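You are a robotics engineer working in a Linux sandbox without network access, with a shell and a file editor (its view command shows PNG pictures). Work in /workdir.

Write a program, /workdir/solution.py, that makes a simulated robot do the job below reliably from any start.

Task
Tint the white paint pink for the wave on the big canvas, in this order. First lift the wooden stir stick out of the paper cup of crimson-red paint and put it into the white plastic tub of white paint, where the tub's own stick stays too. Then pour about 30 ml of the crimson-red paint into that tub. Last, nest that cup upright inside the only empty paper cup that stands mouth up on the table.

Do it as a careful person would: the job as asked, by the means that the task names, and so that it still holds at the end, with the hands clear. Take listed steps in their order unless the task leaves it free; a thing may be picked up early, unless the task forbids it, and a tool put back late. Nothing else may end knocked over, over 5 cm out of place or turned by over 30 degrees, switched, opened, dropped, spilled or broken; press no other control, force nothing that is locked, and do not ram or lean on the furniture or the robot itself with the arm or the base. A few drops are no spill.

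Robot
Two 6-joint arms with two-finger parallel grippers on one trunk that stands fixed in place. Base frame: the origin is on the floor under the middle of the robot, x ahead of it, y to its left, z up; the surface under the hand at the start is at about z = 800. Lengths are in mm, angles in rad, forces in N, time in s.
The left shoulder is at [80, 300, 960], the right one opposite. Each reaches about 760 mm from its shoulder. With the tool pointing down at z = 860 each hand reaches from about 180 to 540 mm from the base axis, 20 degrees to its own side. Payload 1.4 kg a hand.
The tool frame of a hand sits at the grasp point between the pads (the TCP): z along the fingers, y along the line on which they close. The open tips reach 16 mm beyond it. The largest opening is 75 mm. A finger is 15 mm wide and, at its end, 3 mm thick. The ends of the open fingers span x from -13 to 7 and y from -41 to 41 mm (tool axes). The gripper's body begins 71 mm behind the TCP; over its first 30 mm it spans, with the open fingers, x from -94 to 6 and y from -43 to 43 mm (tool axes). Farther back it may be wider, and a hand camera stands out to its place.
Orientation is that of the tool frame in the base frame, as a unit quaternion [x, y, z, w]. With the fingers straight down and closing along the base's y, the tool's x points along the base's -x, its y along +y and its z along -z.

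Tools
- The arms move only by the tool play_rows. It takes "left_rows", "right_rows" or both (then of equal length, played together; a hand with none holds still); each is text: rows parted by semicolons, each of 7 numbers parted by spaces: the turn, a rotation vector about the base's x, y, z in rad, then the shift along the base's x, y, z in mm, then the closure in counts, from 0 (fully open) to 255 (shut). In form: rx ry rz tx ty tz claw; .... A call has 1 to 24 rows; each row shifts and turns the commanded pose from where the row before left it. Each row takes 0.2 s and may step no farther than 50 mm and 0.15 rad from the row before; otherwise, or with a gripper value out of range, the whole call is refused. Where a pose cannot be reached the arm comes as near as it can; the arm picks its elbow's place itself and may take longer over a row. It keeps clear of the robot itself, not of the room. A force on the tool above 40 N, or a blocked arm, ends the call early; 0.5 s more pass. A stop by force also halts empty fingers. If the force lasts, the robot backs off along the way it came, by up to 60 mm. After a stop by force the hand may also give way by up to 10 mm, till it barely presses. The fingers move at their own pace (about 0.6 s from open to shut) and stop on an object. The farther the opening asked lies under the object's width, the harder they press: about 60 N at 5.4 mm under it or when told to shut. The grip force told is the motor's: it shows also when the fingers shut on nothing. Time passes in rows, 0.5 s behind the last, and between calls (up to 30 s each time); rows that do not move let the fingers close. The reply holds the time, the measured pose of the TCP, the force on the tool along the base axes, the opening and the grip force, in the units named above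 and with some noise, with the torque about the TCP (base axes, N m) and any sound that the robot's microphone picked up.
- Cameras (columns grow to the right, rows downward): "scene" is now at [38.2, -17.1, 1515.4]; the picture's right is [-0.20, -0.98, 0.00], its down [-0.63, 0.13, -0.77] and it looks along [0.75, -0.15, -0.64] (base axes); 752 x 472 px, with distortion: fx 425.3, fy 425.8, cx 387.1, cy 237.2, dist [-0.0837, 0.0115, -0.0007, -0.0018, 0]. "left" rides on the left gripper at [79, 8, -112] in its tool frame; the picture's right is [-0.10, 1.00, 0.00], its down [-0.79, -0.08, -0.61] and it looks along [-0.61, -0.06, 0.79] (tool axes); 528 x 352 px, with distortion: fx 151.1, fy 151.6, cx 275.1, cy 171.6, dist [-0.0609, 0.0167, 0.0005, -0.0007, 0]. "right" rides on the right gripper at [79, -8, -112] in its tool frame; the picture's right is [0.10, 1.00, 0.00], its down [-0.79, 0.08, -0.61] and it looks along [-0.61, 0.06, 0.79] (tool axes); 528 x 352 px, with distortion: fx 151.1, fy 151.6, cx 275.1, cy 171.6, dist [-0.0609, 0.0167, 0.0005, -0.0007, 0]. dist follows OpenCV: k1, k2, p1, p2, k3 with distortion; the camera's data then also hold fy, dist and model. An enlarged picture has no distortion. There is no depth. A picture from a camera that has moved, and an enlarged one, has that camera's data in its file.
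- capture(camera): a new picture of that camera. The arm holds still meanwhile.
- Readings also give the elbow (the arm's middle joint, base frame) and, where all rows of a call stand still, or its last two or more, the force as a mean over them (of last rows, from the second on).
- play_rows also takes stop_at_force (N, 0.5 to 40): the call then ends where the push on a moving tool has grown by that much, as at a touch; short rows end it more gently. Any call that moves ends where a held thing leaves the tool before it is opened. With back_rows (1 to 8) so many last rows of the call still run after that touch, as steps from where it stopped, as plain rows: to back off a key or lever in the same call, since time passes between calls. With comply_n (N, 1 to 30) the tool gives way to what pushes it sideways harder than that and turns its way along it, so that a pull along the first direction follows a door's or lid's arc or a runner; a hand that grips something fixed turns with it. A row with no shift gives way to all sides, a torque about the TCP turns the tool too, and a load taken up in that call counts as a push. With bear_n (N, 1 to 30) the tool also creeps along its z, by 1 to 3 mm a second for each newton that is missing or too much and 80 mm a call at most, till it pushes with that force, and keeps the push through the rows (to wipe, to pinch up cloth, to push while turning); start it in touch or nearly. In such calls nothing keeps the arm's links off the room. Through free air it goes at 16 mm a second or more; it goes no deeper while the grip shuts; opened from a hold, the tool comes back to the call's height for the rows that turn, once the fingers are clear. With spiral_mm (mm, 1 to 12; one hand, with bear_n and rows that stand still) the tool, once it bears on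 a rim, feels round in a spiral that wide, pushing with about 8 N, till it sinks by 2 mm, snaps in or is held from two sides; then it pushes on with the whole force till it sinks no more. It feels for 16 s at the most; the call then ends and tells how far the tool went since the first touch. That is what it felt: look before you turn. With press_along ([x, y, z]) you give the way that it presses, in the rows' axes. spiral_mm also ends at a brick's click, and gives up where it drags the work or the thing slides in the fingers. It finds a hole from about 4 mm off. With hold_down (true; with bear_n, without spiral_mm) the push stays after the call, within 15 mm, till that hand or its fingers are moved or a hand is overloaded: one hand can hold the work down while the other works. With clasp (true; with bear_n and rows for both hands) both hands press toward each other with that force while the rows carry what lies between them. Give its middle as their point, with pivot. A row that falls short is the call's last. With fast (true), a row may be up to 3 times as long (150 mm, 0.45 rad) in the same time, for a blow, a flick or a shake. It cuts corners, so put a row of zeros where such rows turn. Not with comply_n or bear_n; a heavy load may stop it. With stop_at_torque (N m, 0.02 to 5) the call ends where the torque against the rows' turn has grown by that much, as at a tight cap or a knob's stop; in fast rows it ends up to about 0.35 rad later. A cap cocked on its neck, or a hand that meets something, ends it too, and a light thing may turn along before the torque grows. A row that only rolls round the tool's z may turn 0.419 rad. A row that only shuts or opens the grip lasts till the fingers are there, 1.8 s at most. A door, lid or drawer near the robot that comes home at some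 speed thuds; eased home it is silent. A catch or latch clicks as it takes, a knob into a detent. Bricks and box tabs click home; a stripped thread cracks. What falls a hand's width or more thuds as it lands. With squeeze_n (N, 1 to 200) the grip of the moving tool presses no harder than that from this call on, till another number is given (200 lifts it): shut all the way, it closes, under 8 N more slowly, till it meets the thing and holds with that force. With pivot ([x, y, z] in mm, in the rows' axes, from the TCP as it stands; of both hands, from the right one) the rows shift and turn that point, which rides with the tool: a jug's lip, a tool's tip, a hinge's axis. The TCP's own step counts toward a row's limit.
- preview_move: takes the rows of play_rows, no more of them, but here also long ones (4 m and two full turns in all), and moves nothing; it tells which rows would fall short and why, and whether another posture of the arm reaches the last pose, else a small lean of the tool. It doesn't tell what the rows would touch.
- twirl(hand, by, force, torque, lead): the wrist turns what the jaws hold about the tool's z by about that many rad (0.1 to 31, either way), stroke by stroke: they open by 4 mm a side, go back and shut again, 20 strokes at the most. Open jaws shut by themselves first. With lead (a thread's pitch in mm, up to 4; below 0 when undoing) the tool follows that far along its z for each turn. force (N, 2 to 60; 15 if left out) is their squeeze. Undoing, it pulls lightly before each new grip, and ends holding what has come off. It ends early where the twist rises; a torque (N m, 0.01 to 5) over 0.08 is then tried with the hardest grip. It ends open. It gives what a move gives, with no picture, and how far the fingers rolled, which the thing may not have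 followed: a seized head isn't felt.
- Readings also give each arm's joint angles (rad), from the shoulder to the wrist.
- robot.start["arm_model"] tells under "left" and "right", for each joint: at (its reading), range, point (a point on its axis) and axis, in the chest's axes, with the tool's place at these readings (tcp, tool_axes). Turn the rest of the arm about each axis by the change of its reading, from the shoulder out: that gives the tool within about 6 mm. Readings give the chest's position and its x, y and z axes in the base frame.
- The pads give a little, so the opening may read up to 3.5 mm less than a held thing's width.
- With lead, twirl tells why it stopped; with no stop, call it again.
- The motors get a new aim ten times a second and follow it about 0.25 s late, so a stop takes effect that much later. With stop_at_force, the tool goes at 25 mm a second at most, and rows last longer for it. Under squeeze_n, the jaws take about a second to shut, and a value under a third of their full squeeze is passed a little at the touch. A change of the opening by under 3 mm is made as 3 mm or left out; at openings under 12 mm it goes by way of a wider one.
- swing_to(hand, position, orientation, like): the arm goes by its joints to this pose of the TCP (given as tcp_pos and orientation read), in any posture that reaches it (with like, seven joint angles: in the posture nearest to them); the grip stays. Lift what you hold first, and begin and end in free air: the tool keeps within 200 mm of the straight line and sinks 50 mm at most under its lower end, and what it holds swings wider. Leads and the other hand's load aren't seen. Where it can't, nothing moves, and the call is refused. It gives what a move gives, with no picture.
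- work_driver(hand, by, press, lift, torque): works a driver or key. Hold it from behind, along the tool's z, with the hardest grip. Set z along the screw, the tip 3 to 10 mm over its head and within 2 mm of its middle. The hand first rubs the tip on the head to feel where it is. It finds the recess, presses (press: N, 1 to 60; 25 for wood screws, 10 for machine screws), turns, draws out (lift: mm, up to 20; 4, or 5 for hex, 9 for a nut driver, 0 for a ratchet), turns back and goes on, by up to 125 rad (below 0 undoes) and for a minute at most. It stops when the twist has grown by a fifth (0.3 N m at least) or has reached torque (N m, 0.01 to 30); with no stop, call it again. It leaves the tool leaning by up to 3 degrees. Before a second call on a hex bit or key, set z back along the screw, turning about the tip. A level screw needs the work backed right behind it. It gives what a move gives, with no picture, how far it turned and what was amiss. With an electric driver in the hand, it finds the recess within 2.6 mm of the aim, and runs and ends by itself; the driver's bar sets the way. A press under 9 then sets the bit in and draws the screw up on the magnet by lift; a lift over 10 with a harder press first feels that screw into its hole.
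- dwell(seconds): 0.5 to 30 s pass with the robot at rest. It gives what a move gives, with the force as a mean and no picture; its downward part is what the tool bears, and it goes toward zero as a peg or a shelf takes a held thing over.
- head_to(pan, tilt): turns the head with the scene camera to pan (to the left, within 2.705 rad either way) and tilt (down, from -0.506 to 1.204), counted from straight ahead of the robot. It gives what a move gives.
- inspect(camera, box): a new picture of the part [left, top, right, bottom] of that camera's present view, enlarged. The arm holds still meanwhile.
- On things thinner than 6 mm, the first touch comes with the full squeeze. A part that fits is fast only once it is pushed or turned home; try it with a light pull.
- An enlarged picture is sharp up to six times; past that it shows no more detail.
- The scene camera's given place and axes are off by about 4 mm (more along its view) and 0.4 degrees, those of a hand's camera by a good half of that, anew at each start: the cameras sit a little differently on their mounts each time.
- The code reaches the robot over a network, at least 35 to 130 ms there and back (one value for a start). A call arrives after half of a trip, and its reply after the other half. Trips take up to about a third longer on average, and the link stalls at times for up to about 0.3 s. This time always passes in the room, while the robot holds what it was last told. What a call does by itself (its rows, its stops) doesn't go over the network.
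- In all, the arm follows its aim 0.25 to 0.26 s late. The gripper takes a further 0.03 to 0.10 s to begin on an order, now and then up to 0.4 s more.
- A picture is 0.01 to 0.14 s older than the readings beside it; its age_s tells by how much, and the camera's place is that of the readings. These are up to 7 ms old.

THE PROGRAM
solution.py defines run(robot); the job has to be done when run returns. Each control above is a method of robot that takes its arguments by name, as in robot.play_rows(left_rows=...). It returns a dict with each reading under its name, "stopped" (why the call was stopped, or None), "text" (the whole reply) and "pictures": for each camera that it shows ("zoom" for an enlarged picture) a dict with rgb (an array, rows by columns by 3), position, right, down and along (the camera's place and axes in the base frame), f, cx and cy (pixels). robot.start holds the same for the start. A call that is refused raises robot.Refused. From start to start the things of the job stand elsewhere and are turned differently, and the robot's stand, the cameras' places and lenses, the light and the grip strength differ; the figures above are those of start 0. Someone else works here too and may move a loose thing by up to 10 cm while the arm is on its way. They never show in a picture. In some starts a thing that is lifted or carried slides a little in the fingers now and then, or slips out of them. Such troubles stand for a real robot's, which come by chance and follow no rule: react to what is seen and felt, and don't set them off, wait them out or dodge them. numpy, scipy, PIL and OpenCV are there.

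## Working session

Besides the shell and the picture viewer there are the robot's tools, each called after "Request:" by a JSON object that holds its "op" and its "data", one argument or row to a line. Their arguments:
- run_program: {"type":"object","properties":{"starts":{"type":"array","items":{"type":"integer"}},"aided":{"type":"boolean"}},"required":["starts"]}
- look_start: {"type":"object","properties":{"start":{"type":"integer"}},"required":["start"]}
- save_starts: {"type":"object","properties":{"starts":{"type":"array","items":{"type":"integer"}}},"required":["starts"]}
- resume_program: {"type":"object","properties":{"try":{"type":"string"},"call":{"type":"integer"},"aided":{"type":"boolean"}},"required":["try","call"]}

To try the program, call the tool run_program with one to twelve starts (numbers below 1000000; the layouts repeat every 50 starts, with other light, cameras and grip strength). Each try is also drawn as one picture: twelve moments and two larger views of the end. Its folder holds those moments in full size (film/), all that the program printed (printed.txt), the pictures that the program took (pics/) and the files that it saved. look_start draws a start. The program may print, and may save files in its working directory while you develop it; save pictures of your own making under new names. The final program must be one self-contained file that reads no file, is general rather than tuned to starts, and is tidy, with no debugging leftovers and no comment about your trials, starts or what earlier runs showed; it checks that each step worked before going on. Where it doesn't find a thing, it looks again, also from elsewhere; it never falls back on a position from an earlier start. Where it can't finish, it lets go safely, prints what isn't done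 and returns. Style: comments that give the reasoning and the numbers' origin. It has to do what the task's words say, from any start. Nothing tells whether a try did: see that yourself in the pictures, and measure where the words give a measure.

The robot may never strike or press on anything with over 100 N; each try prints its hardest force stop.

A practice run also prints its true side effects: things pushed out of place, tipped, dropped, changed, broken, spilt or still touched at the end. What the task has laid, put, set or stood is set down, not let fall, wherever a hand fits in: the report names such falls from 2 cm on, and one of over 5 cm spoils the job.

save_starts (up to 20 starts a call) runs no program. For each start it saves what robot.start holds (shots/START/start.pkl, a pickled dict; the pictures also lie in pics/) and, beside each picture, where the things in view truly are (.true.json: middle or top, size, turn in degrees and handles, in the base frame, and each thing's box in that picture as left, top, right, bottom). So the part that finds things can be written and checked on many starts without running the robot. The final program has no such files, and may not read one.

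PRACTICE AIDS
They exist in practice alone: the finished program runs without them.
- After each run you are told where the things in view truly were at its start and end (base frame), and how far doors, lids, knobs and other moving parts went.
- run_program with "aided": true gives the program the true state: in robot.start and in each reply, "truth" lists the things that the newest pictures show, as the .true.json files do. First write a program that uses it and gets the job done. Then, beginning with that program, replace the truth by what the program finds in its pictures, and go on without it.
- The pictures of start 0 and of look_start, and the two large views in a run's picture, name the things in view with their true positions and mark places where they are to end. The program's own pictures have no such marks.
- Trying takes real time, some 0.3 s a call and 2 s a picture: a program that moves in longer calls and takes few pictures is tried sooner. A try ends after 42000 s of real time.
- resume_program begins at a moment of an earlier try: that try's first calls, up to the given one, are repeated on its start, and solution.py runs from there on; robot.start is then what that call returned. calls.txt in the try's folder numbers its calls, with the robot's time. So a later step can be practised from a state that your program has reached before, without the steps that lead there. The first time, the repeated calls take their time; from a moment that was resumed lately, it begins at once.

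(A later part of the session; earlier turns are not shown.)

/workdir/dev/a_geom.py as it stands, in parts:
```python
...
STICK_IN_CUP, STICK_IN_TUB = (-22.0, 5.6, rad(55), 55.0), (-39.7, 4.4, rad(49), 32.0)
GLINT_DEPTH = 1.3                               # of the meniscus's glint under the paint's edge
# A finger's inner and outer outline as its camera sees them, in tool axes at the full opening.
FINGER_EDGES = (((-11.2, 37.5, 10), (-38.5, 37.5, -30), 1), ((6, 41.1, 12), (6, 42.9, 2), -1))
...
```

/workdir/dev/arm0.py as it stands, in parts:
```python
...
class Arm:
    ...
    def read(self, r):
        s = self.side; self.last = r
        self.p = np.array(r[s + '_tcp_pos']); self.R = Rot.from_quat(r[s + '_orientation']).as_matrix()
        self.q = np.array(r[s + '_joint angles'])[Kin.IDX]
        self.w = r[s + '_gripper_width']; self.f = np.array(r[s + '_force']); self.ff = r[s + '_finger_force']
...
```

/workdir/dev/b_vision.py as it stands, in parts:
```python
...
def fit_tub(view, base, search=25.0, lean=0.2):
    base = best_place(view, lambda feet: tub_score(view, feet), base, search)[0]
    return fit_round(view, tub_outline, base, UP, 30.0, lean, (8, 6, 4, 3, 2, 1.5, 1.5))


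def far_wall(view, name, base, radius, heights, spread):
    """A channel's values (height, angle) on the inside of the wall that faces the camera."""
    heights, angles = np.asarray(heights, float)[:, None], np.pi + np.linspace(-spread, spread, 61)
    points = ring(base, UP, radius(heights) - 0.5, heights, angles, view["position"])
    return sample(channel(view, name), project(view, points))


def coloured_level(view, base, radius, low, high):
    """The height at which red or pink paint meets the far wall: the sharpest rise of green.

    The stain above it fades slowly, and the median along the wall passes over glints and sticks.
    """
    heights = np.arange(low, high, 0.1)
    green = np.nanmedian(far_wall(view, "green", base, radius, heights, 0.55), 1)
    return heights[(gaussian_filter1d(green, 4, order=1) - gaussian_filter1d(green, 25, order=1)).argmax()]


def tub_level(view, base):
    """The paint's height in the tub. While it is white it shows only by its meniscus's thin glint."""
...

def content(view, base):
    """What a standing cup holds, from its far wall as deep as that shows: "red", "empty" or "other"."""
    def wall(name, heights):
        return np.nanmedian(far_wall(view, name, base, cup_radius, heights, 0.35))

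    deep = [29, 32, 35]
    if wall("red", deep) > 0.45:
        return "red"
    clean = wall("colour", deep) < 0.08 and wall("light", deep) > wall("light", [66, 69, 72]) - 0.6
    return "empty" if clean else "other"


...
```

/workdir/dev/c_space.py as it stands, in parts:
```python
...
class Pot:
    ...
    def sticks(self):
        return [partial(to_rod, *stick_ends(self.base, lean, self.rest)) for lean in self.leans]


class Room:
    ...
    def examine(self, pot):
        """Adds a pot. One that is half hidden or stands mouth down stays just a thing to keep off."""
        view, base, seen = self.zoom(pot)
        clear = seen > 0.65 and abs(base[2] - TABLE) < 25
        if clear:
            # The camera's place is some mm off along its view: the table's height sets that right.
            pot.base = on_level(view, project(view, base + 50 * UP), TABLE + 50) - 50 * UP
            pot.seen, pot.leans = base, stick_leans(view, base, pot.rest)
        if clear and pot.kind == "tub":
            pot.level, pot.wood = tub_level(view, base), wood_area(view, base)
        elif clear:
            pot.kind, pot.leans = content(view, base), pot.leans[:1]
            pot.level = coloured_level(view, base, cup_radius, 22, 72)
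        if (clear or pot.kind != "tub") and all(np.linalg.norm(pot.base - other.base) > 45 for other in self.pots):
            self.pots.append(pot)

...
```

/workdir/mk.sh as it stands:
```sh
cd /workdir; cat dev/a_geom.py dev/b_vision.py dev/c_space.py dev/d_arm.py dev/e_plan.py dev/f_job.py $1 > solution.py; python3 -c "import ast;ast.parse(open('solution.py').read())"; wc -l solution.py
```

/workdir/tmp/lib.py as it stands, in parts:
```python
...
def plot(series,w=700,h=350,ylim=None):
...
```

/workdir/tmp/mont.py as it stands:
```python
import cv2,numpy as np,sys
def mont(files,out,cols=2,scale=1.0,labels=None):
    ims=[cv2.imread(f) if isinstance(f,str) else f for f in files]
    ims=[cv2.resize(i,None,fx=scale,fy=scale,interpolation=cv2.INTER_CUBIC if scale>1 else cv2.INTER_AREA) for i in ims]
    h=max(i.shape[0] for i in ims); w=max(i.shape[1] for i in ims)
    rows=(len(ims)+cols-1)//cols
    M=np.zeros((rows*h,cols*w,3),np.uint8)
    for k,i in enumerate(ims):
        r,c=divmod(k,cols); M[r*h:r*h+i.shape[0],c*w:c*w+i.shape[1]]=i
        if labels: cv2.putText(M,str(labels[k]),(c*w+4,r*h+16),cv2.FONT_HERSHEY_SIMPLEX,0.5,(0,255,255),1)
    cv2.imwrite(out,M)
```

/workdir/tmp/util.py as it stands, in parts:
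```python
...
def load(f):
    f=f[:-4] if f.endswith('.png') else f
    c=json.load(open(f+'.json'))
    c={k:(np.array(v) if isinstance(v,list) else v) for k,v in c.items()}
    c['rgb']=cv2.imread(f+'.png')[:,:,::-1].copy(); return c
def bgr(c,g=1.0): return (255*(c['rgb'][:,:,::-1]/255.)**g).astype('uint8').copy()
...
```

Request:
{"op": "resume_program", "data": {
  "try": "012_start8",
  "call": 77
}}

```text
start 8: the program ran to its end; ended at 102 s after 3 calls; force stops 0; side effects: magenta cup tipped; magenta cup is still touched; picture: runs/014_start8/film.png
truly, at the start (base frame, mm): magenta stir stick middle [575.0, -62.0, 867.0], turned 148.0 degrees; white paint tub middle [410.0, -135.0, 854.0], turned 90.0 degrees; magenta paint cup middle [593.0, -73.0, 839.0], turned 90.0 degrees; empty paper cup middle [684.0, 125.0, 839.0], turned -144.0 degrees; white stir stick middle [407.0, -126.0, 861.0], turned 109.0 degrees; upturned paper cup middle [554.0, -178.0, 839.0], turned -50.0 degrees; airbrush middle [422.0, 42.0, 808.0], turned 179.0 degrees; airbrush trigger middle [412.0, 15.0, 811.0], slid to -0.0 (shut 0.0, open 3.0); large wet canvas middle [750.0, -450.0, 893.0], turned 90.0 degrees; blue stir stick middle [658.0, -18.0, 867.0], turned -173.0 degrees; blue paint cup middle [679.0, -16.0, 839.0], turned 90.0 degrees; upturned paper cup middle [554.0, -722.0, 839.0], turned -50.0 degrees
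truly, at the end (base frame, mm): magenta stir stick middle [388.0, -127.0, 864.0], turned 102.0 degrees; white paint tub middle [410.0, -135.0, 854.0], turned 90.0 degrees; magenta paint cup middle [376.0, 7.0, 1003.0], turned 34.0 degrees; empty paper cup middle [684.0, 125.0, 839.0], turned -144.0 degrees; white stir stick middle [408.0, -126.0, 861.0], turned 108.0 degrees; airbrush trigger middle [412.0, 15.0, 811.0], slid to -0.0 (shut 0.0, open 3.0); airbrush middle [422.0, 42.0, 808.0], turned 179.0 degrees; upturned paper cup middle [554.0, -178.0, 839.0], turned -50.0 degrees; blue stir stick middle [658.0, -17.0, 867.0], turned -174.0 degrees; blue paint cup middle [679.0, -16.0, 839.0], turned 90.0 degrees; large wet canvas middle [750.0, -450.0, 893.0], turned 90.0 degrees; upturned paper cup middle [554.0, -722.0, 839.0], turned -50.0 degrees
truly, parts that move: airbrush trigger slides from 0 (shut) to 3 (open) mm: -0 at the start, -0 to -0 on the way, -0 at the end
zero [0.1 0.1 0.1] [0. 0. 0.] [1.044, 1.098, 0.0, 0.284, 1.318, 2.143, -0.459] ["left joints allow a turn about the tool's z of[1.571, 0.0]"]
-30 60 24 [-29.2  58.7  15.6] [0.023 0.008 0.   ] [1.037, 0.616, 0.0, 1.093, 1.011, 2.143, -0.469] ["left joints allow a turn about the tool's z of[1.571, -2.618]"]
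-60 120 48 [-60.1 116.7  42.7] [ 0.02   0.005 -0.005] [1.03, 0.325, 0.0, 1.419, 0.962, 2.142, -0.482] ["left joints allow a turn about the tool's z of[1.571, -2.618]"]
```

```bash
cd /workdir; grep -h survey runs/012_*/log.txt | grep -o "('tub.*"; cat > tmp/tl.py <<'E'
from lib import *
import sys
def zoomview(f):
    v=json.load(open(f[:-4]+'.json')); v={k:(np.array(x) if isinstance(x,list) else x) for k,x in v.items()}; v['rgb']=cv2.imread(f)[:,:,::-1]; return v
if __name__=='__main__':
    ims=[]; ser=[]
    for f,b in (('runs/011_start8/pics/015_zoom.png',(404,-129)),('runs/011_start8/pics/058_zoom.png',(404,-129)),('runs/012_start1/pics/105_zoom.png',(505,-133)),('runs/012_start1/pics/125_zoom.png',(505,-133))):
        v=zoomview(f); base,_,seen=fit_tub(v,np.array([*b,800.]),lean=1e-4)
        h=np.arange(45,85,.1)
        print(base,seen,tub_level(v,base),np.nanmedian(far_wall(v,"red",base,tub_radius,[48,52,56],.5)))
        ims.append(bgr(v,1.0)); l=np.nanmean(far_wall(v,'green',base,tub_radius,h,1.0),1); ser.append((h,l-l[-1]))
    mont(ims[:2]+[plot(ser[:3],752,472),plot(ser,752,472)],'tmp/m.png',2,1,list('abcd'))
E
cd tmp; sed -n 1,30p util.py; cd ..; PYTHONPATH=tmp python3 tmp/tl.py
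```

```text
('tub', [506.0, -138.0], [110.0], 64.4, 222)]
('tub', [506.0, -138.0], [136.0], 67.5, 462)]
('tub', [404.0, -129.0], [110.0], 64.3, 238)]
('tub', [404.0, -129.0], [110.0], 69.0, 515)]
import json,cv2,numpy as np,sys,glob,pickle
sys.path.insert(0,'/workdir/tmp'); sys.path.insert(0,'/workdir/dev')
from mont import mont
def load(f):
    f=f[:-4] if f.endswith('.png') else f
    c=json.load(open(f+'.json'))
    c={k:(np.array(v) if isinstance(v,list) else v) for k,v in c.items()}
    c['rgb']=cv2.imread(f+'.png')[:,:,::-1].copy(); return c
def bgr(c,g=1.0): return (255*(c['rgb'][:,:,::-1]/255.)**g).astype('uint8').copy()
def dots(im,uv,col=(0,255,0),s=1,r=1):
    for u,v in np.reshape(uv,(-1,2)):
        if np.isfinite(u) and abs(u)<1e4 and abs(v)<1e4: cv2.circle(im,(int(round(((u+.5)*s-.5)*16)),int(round(((v+.5)*s-.5)*16))),int(r*16),col,-1,cv2.LINE_AA,4)Traceback (most recent call last):
  File "/workdir/tmp/tl.py", line 1, in <module>
    from lib import *
  File "/workdir/tmp/lib.py", line 1, in <module>
    from util import *
  File "/workdir/tmp/util.py", line 1, in <module>
    import json,cv2,numpy as np,sys,glob,pickle
ModuleNotFoundError: No module named 'cv2'
```

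View /workdir/tmp/m.png

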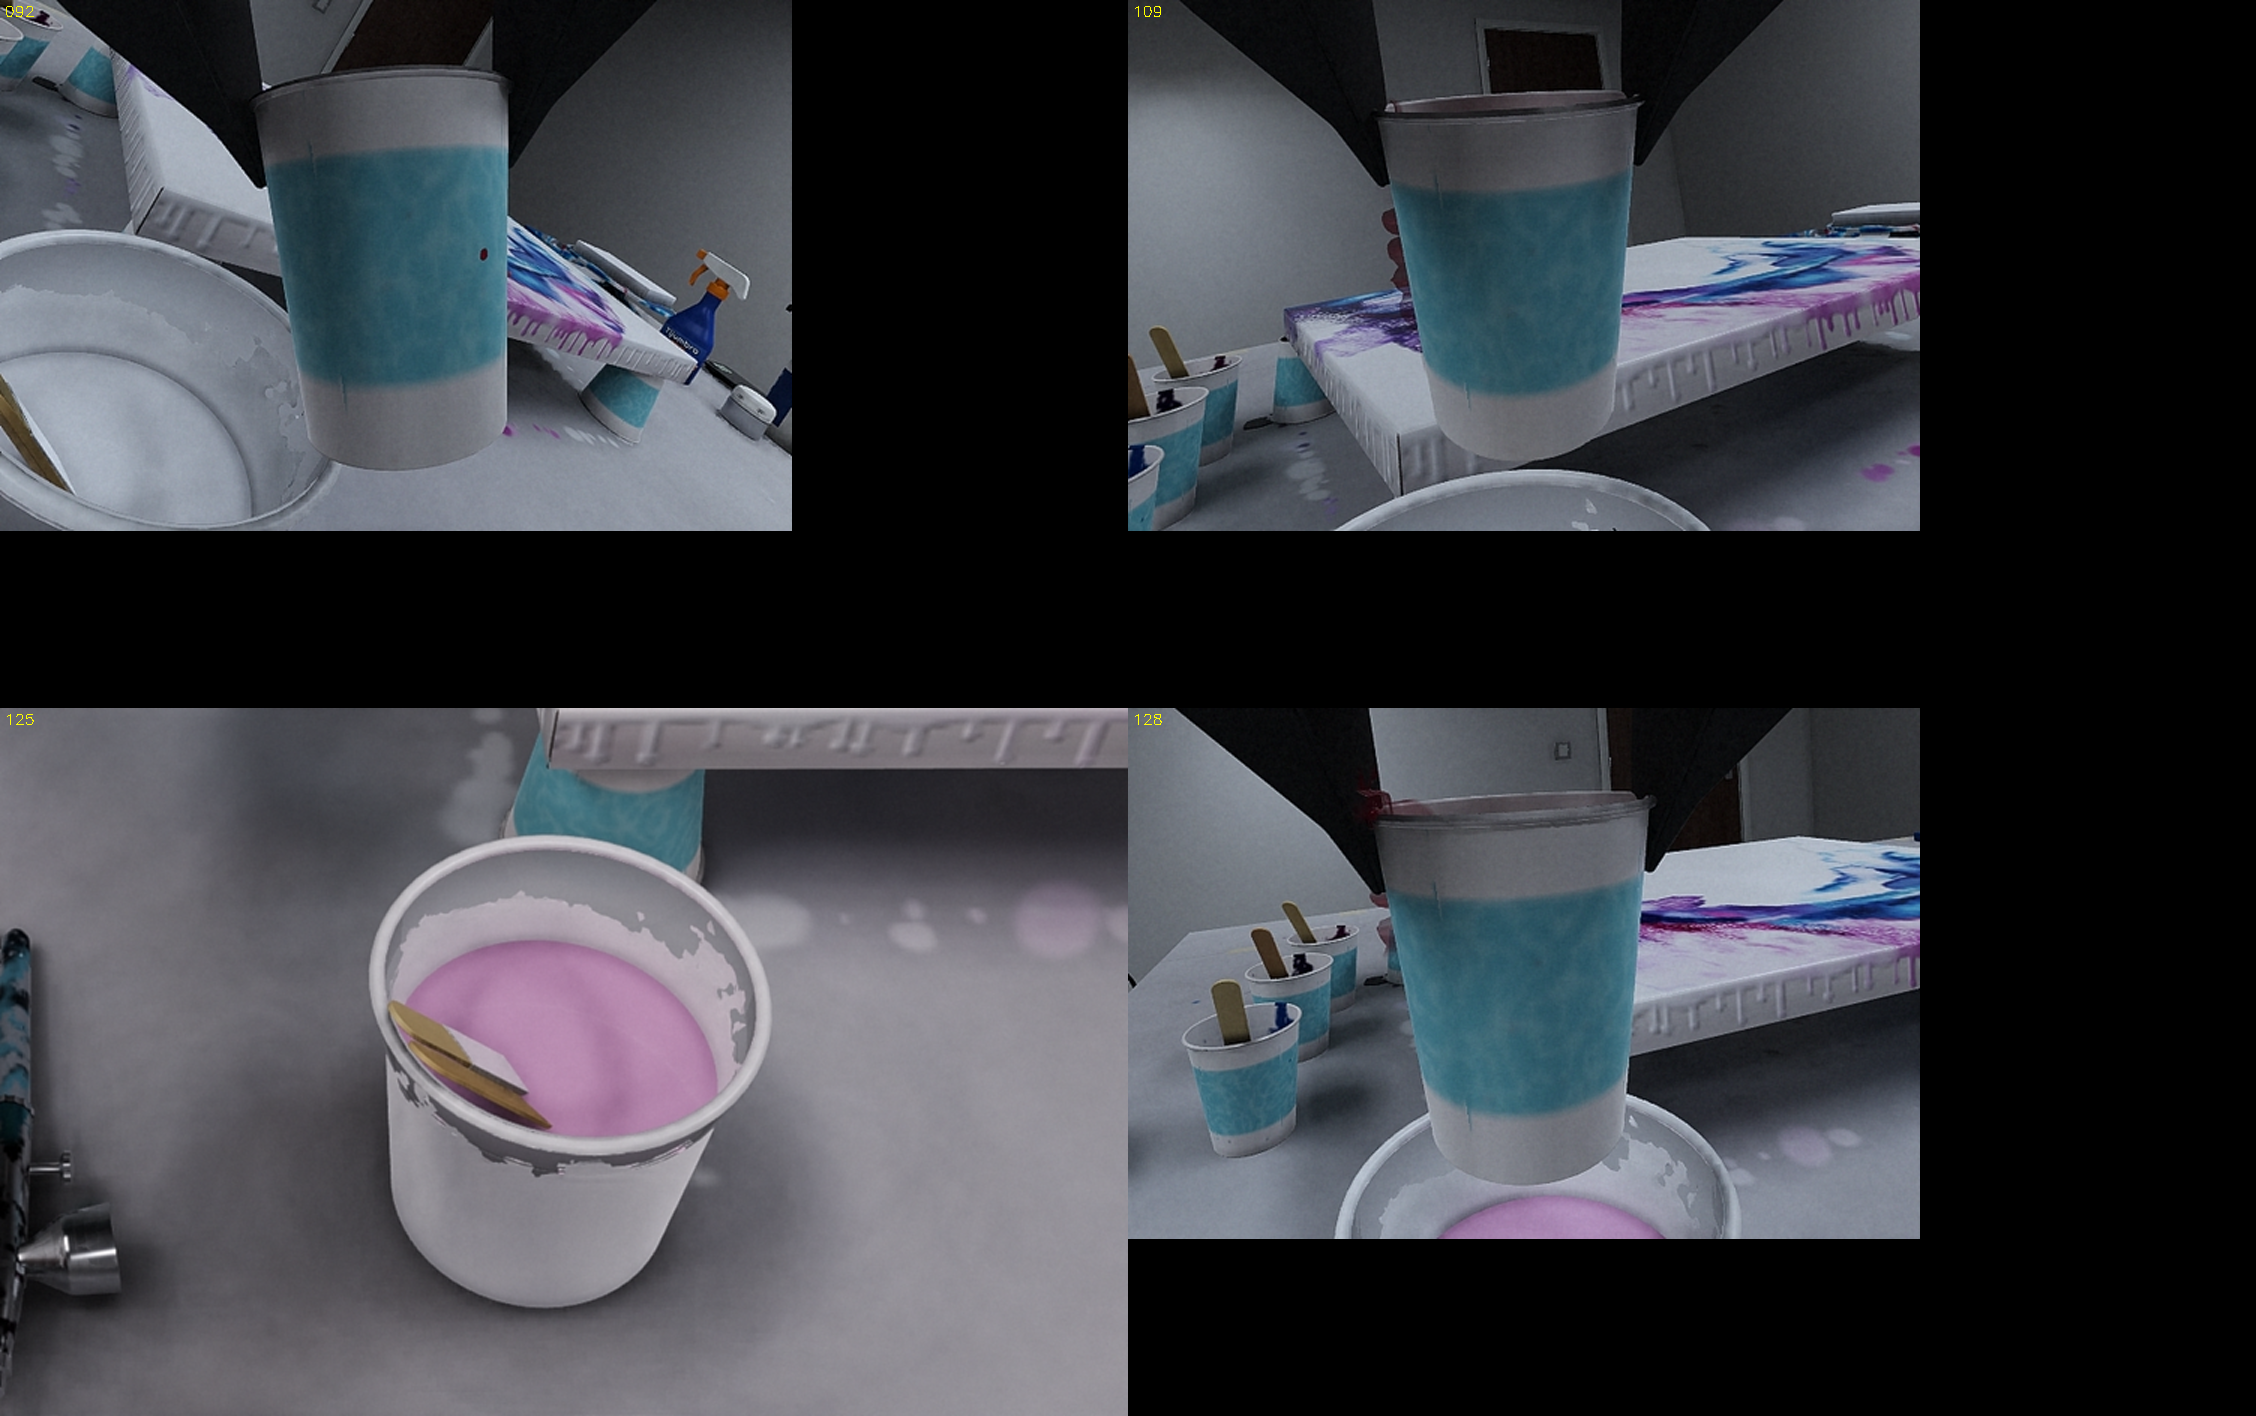

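```bash
cd /workdir; python3 tmp/tl.py && echo ok
```

```text
[ 406.65 -130.08  795.33] 0.8066666666666666 64.30000000000025 -0.02051326
[ 406.58 -130.05  795.47] 0.8066666666666666 67.3000000000003 -0.022989841
[ 505.96 -137.86  799.72] 0.7866666666666666 69.20000000000032 0.0039362614
[ 505.76 -138.    799.74] 0.78 67.00000000000031 0.055428244
ok
```

View /workdir/tmp/m.png

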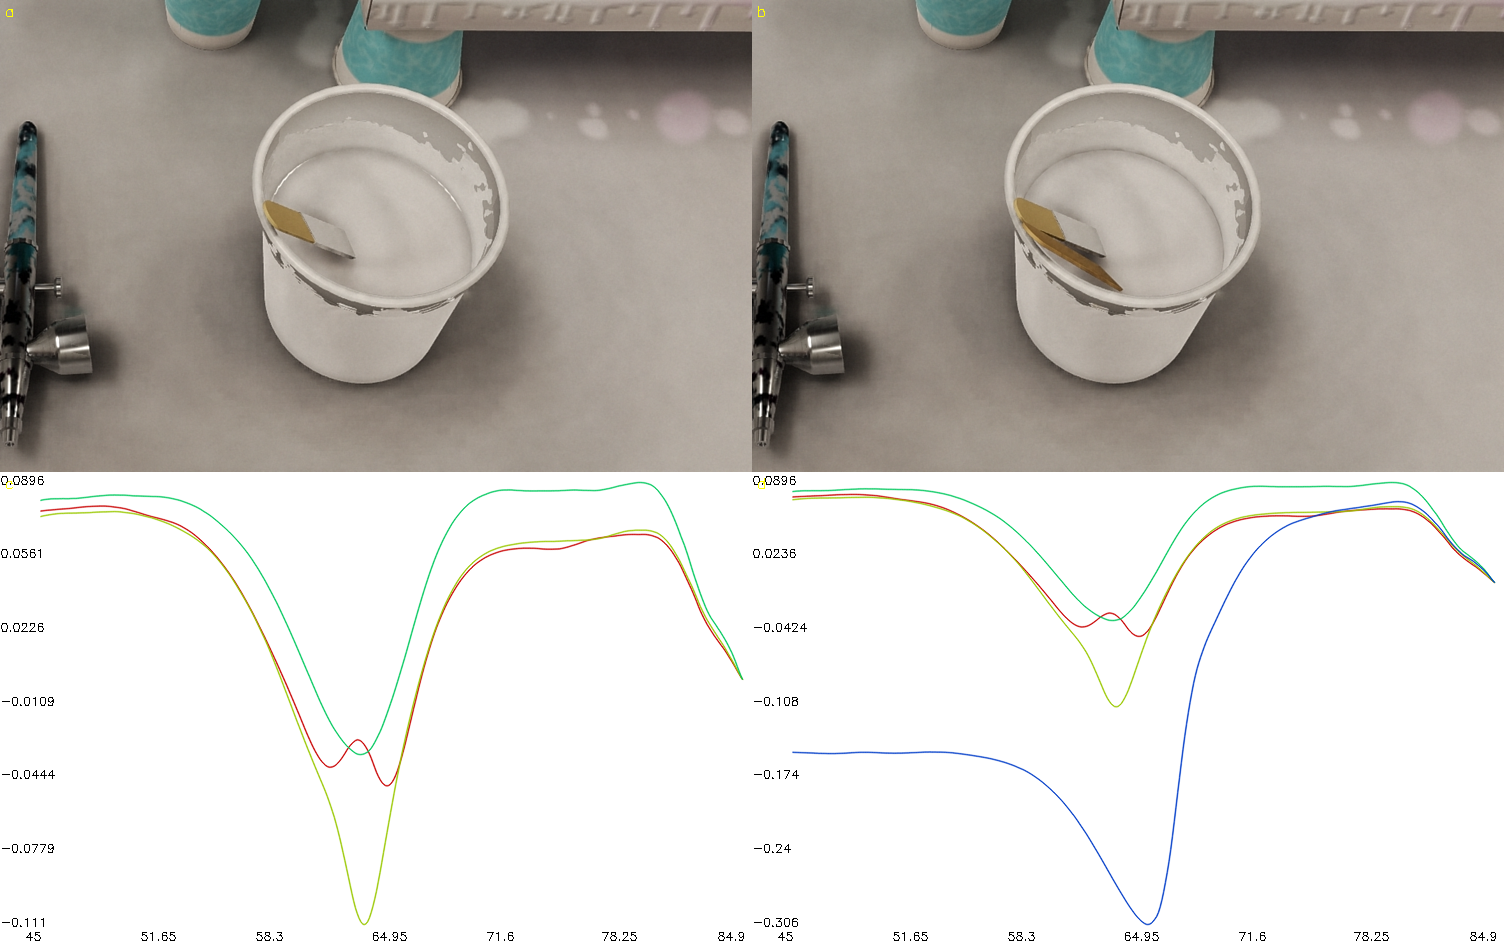

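```bash
cd /workdir; python3 - <<'E'
def sub(p,a,b,n=1):
    s=open(p).read(); assert s.count(a)>=1,(p,a); open(p,'w').write(s.replace(a,b) if n==0 else s.replace(a,b,n))
sub('dev/a_geom.py','''GLINT_DEPTH = 1.3                               # of the meniscus's glint under the paint's edge
''','')
s=open('dev/b_vision.py').read()
a=s.index('def coloured_level'); b=s.index('def content')
s=s[:a]+'''def cup_level(view, base):
    """The height at which the red paint meets the far wall: the sharpest rise of green.

    The stain above it fades slowly, and the median along the wall passes over glints and sticks.
    """
    heights = np.arange(20, 72, 0.1)
    green = np.nanmedian(far_wall(view, "green", base, cup_radius, heights, 0.55), 1)
    return heights[(gaussian_filter1d(green, 4, order=1) - gaussian_filter1d(green, 25, order=1)).argmax()]


def tub_level(view, base):
    """The paint's height in the tub: where pink ends or, while it is white, the dark crease at its edge."""
    heights = np.arange(50, 80, 0.1)
    red, light = (np.nanmedian(far_wall(view, name, base, tub_radius, heights, 0.9), 1) for name in ("red", "light"))
    if red[:50].mean() - red[-50:].mean() > 0.02:
        return heights[gaussian_filter1d(red, 8, order=1).argmin()]
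    return heights[gaussian_filter1d(light, 12, order=2).argmax()]


'''+s[b:]
s=s.replace('''    deep = [29, 32, 35]
    if wall("red", deep) > 0.45:''','''    deep = [29, 32, 35]
    if max(wall("red", [height]) for height in range(20, 36, 3)) > 0.45:''')
open('dev/b_vision.py','w').write(s)
sub('dev/c_space.py','coloured_level(view, base, cup_radius, 22, 72)','cup_level(view, base)')
E
cat > tmp/tl.py <<'E'
from lib import *
ser=[];s2=[]
for f,b in (('runs/011_start8/pics/015_zoom.png',(404,-129)),('runs/011_start8/pics/058_zoom.png',(404,-129)),('runs/012_start1/pics/055_zoom.png',(505,-133)),('runs/012_start1/pics/105_zoom.png',(505,-133)),('runs/012_start1/pics/125_zoom.png',(505,-133))):
    v=load(f); base,_,seen=fit_tub(v,np.array([*b,800.]),lean=1e-4)
    h=np.arange(50,80,.1); red=np.nanmedian(far_wall(v,'red',base,tub_radius,h,.9),1)
    print(base,seen,tub_level(v,base),red[:50].mean()-red[-50:].mean())
    ser.append((h,red)); s2.append((h,np.nanmedian(far_wall(v,'light',base,tub_radius,h,.9),1)))
mont([plot(ser),plot([(h,l-l[-1]) for h,l in s2])],'tmp/m.png',2,1,list('ab'))
E
python3 tmp/tl.py
```

```text
[ 406.65 -130.08  795.33] 0.8066666666666666 64.4000000000002 0.0022687688
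[ 406.58 -130.05  795.47] 0.8066666666666666 63.60000000000019 -0.0009963606
[ 506.05 -137.91  799.56] 0.8 63.9000000000002 0.00049136695
[ 505.96 -137.86  799.72] 0.7866666666666666 64.1000000000002 0.0048447833
[ 505.76 -138.    799.74] 0.78 66.80000000000024 0.032889165
```

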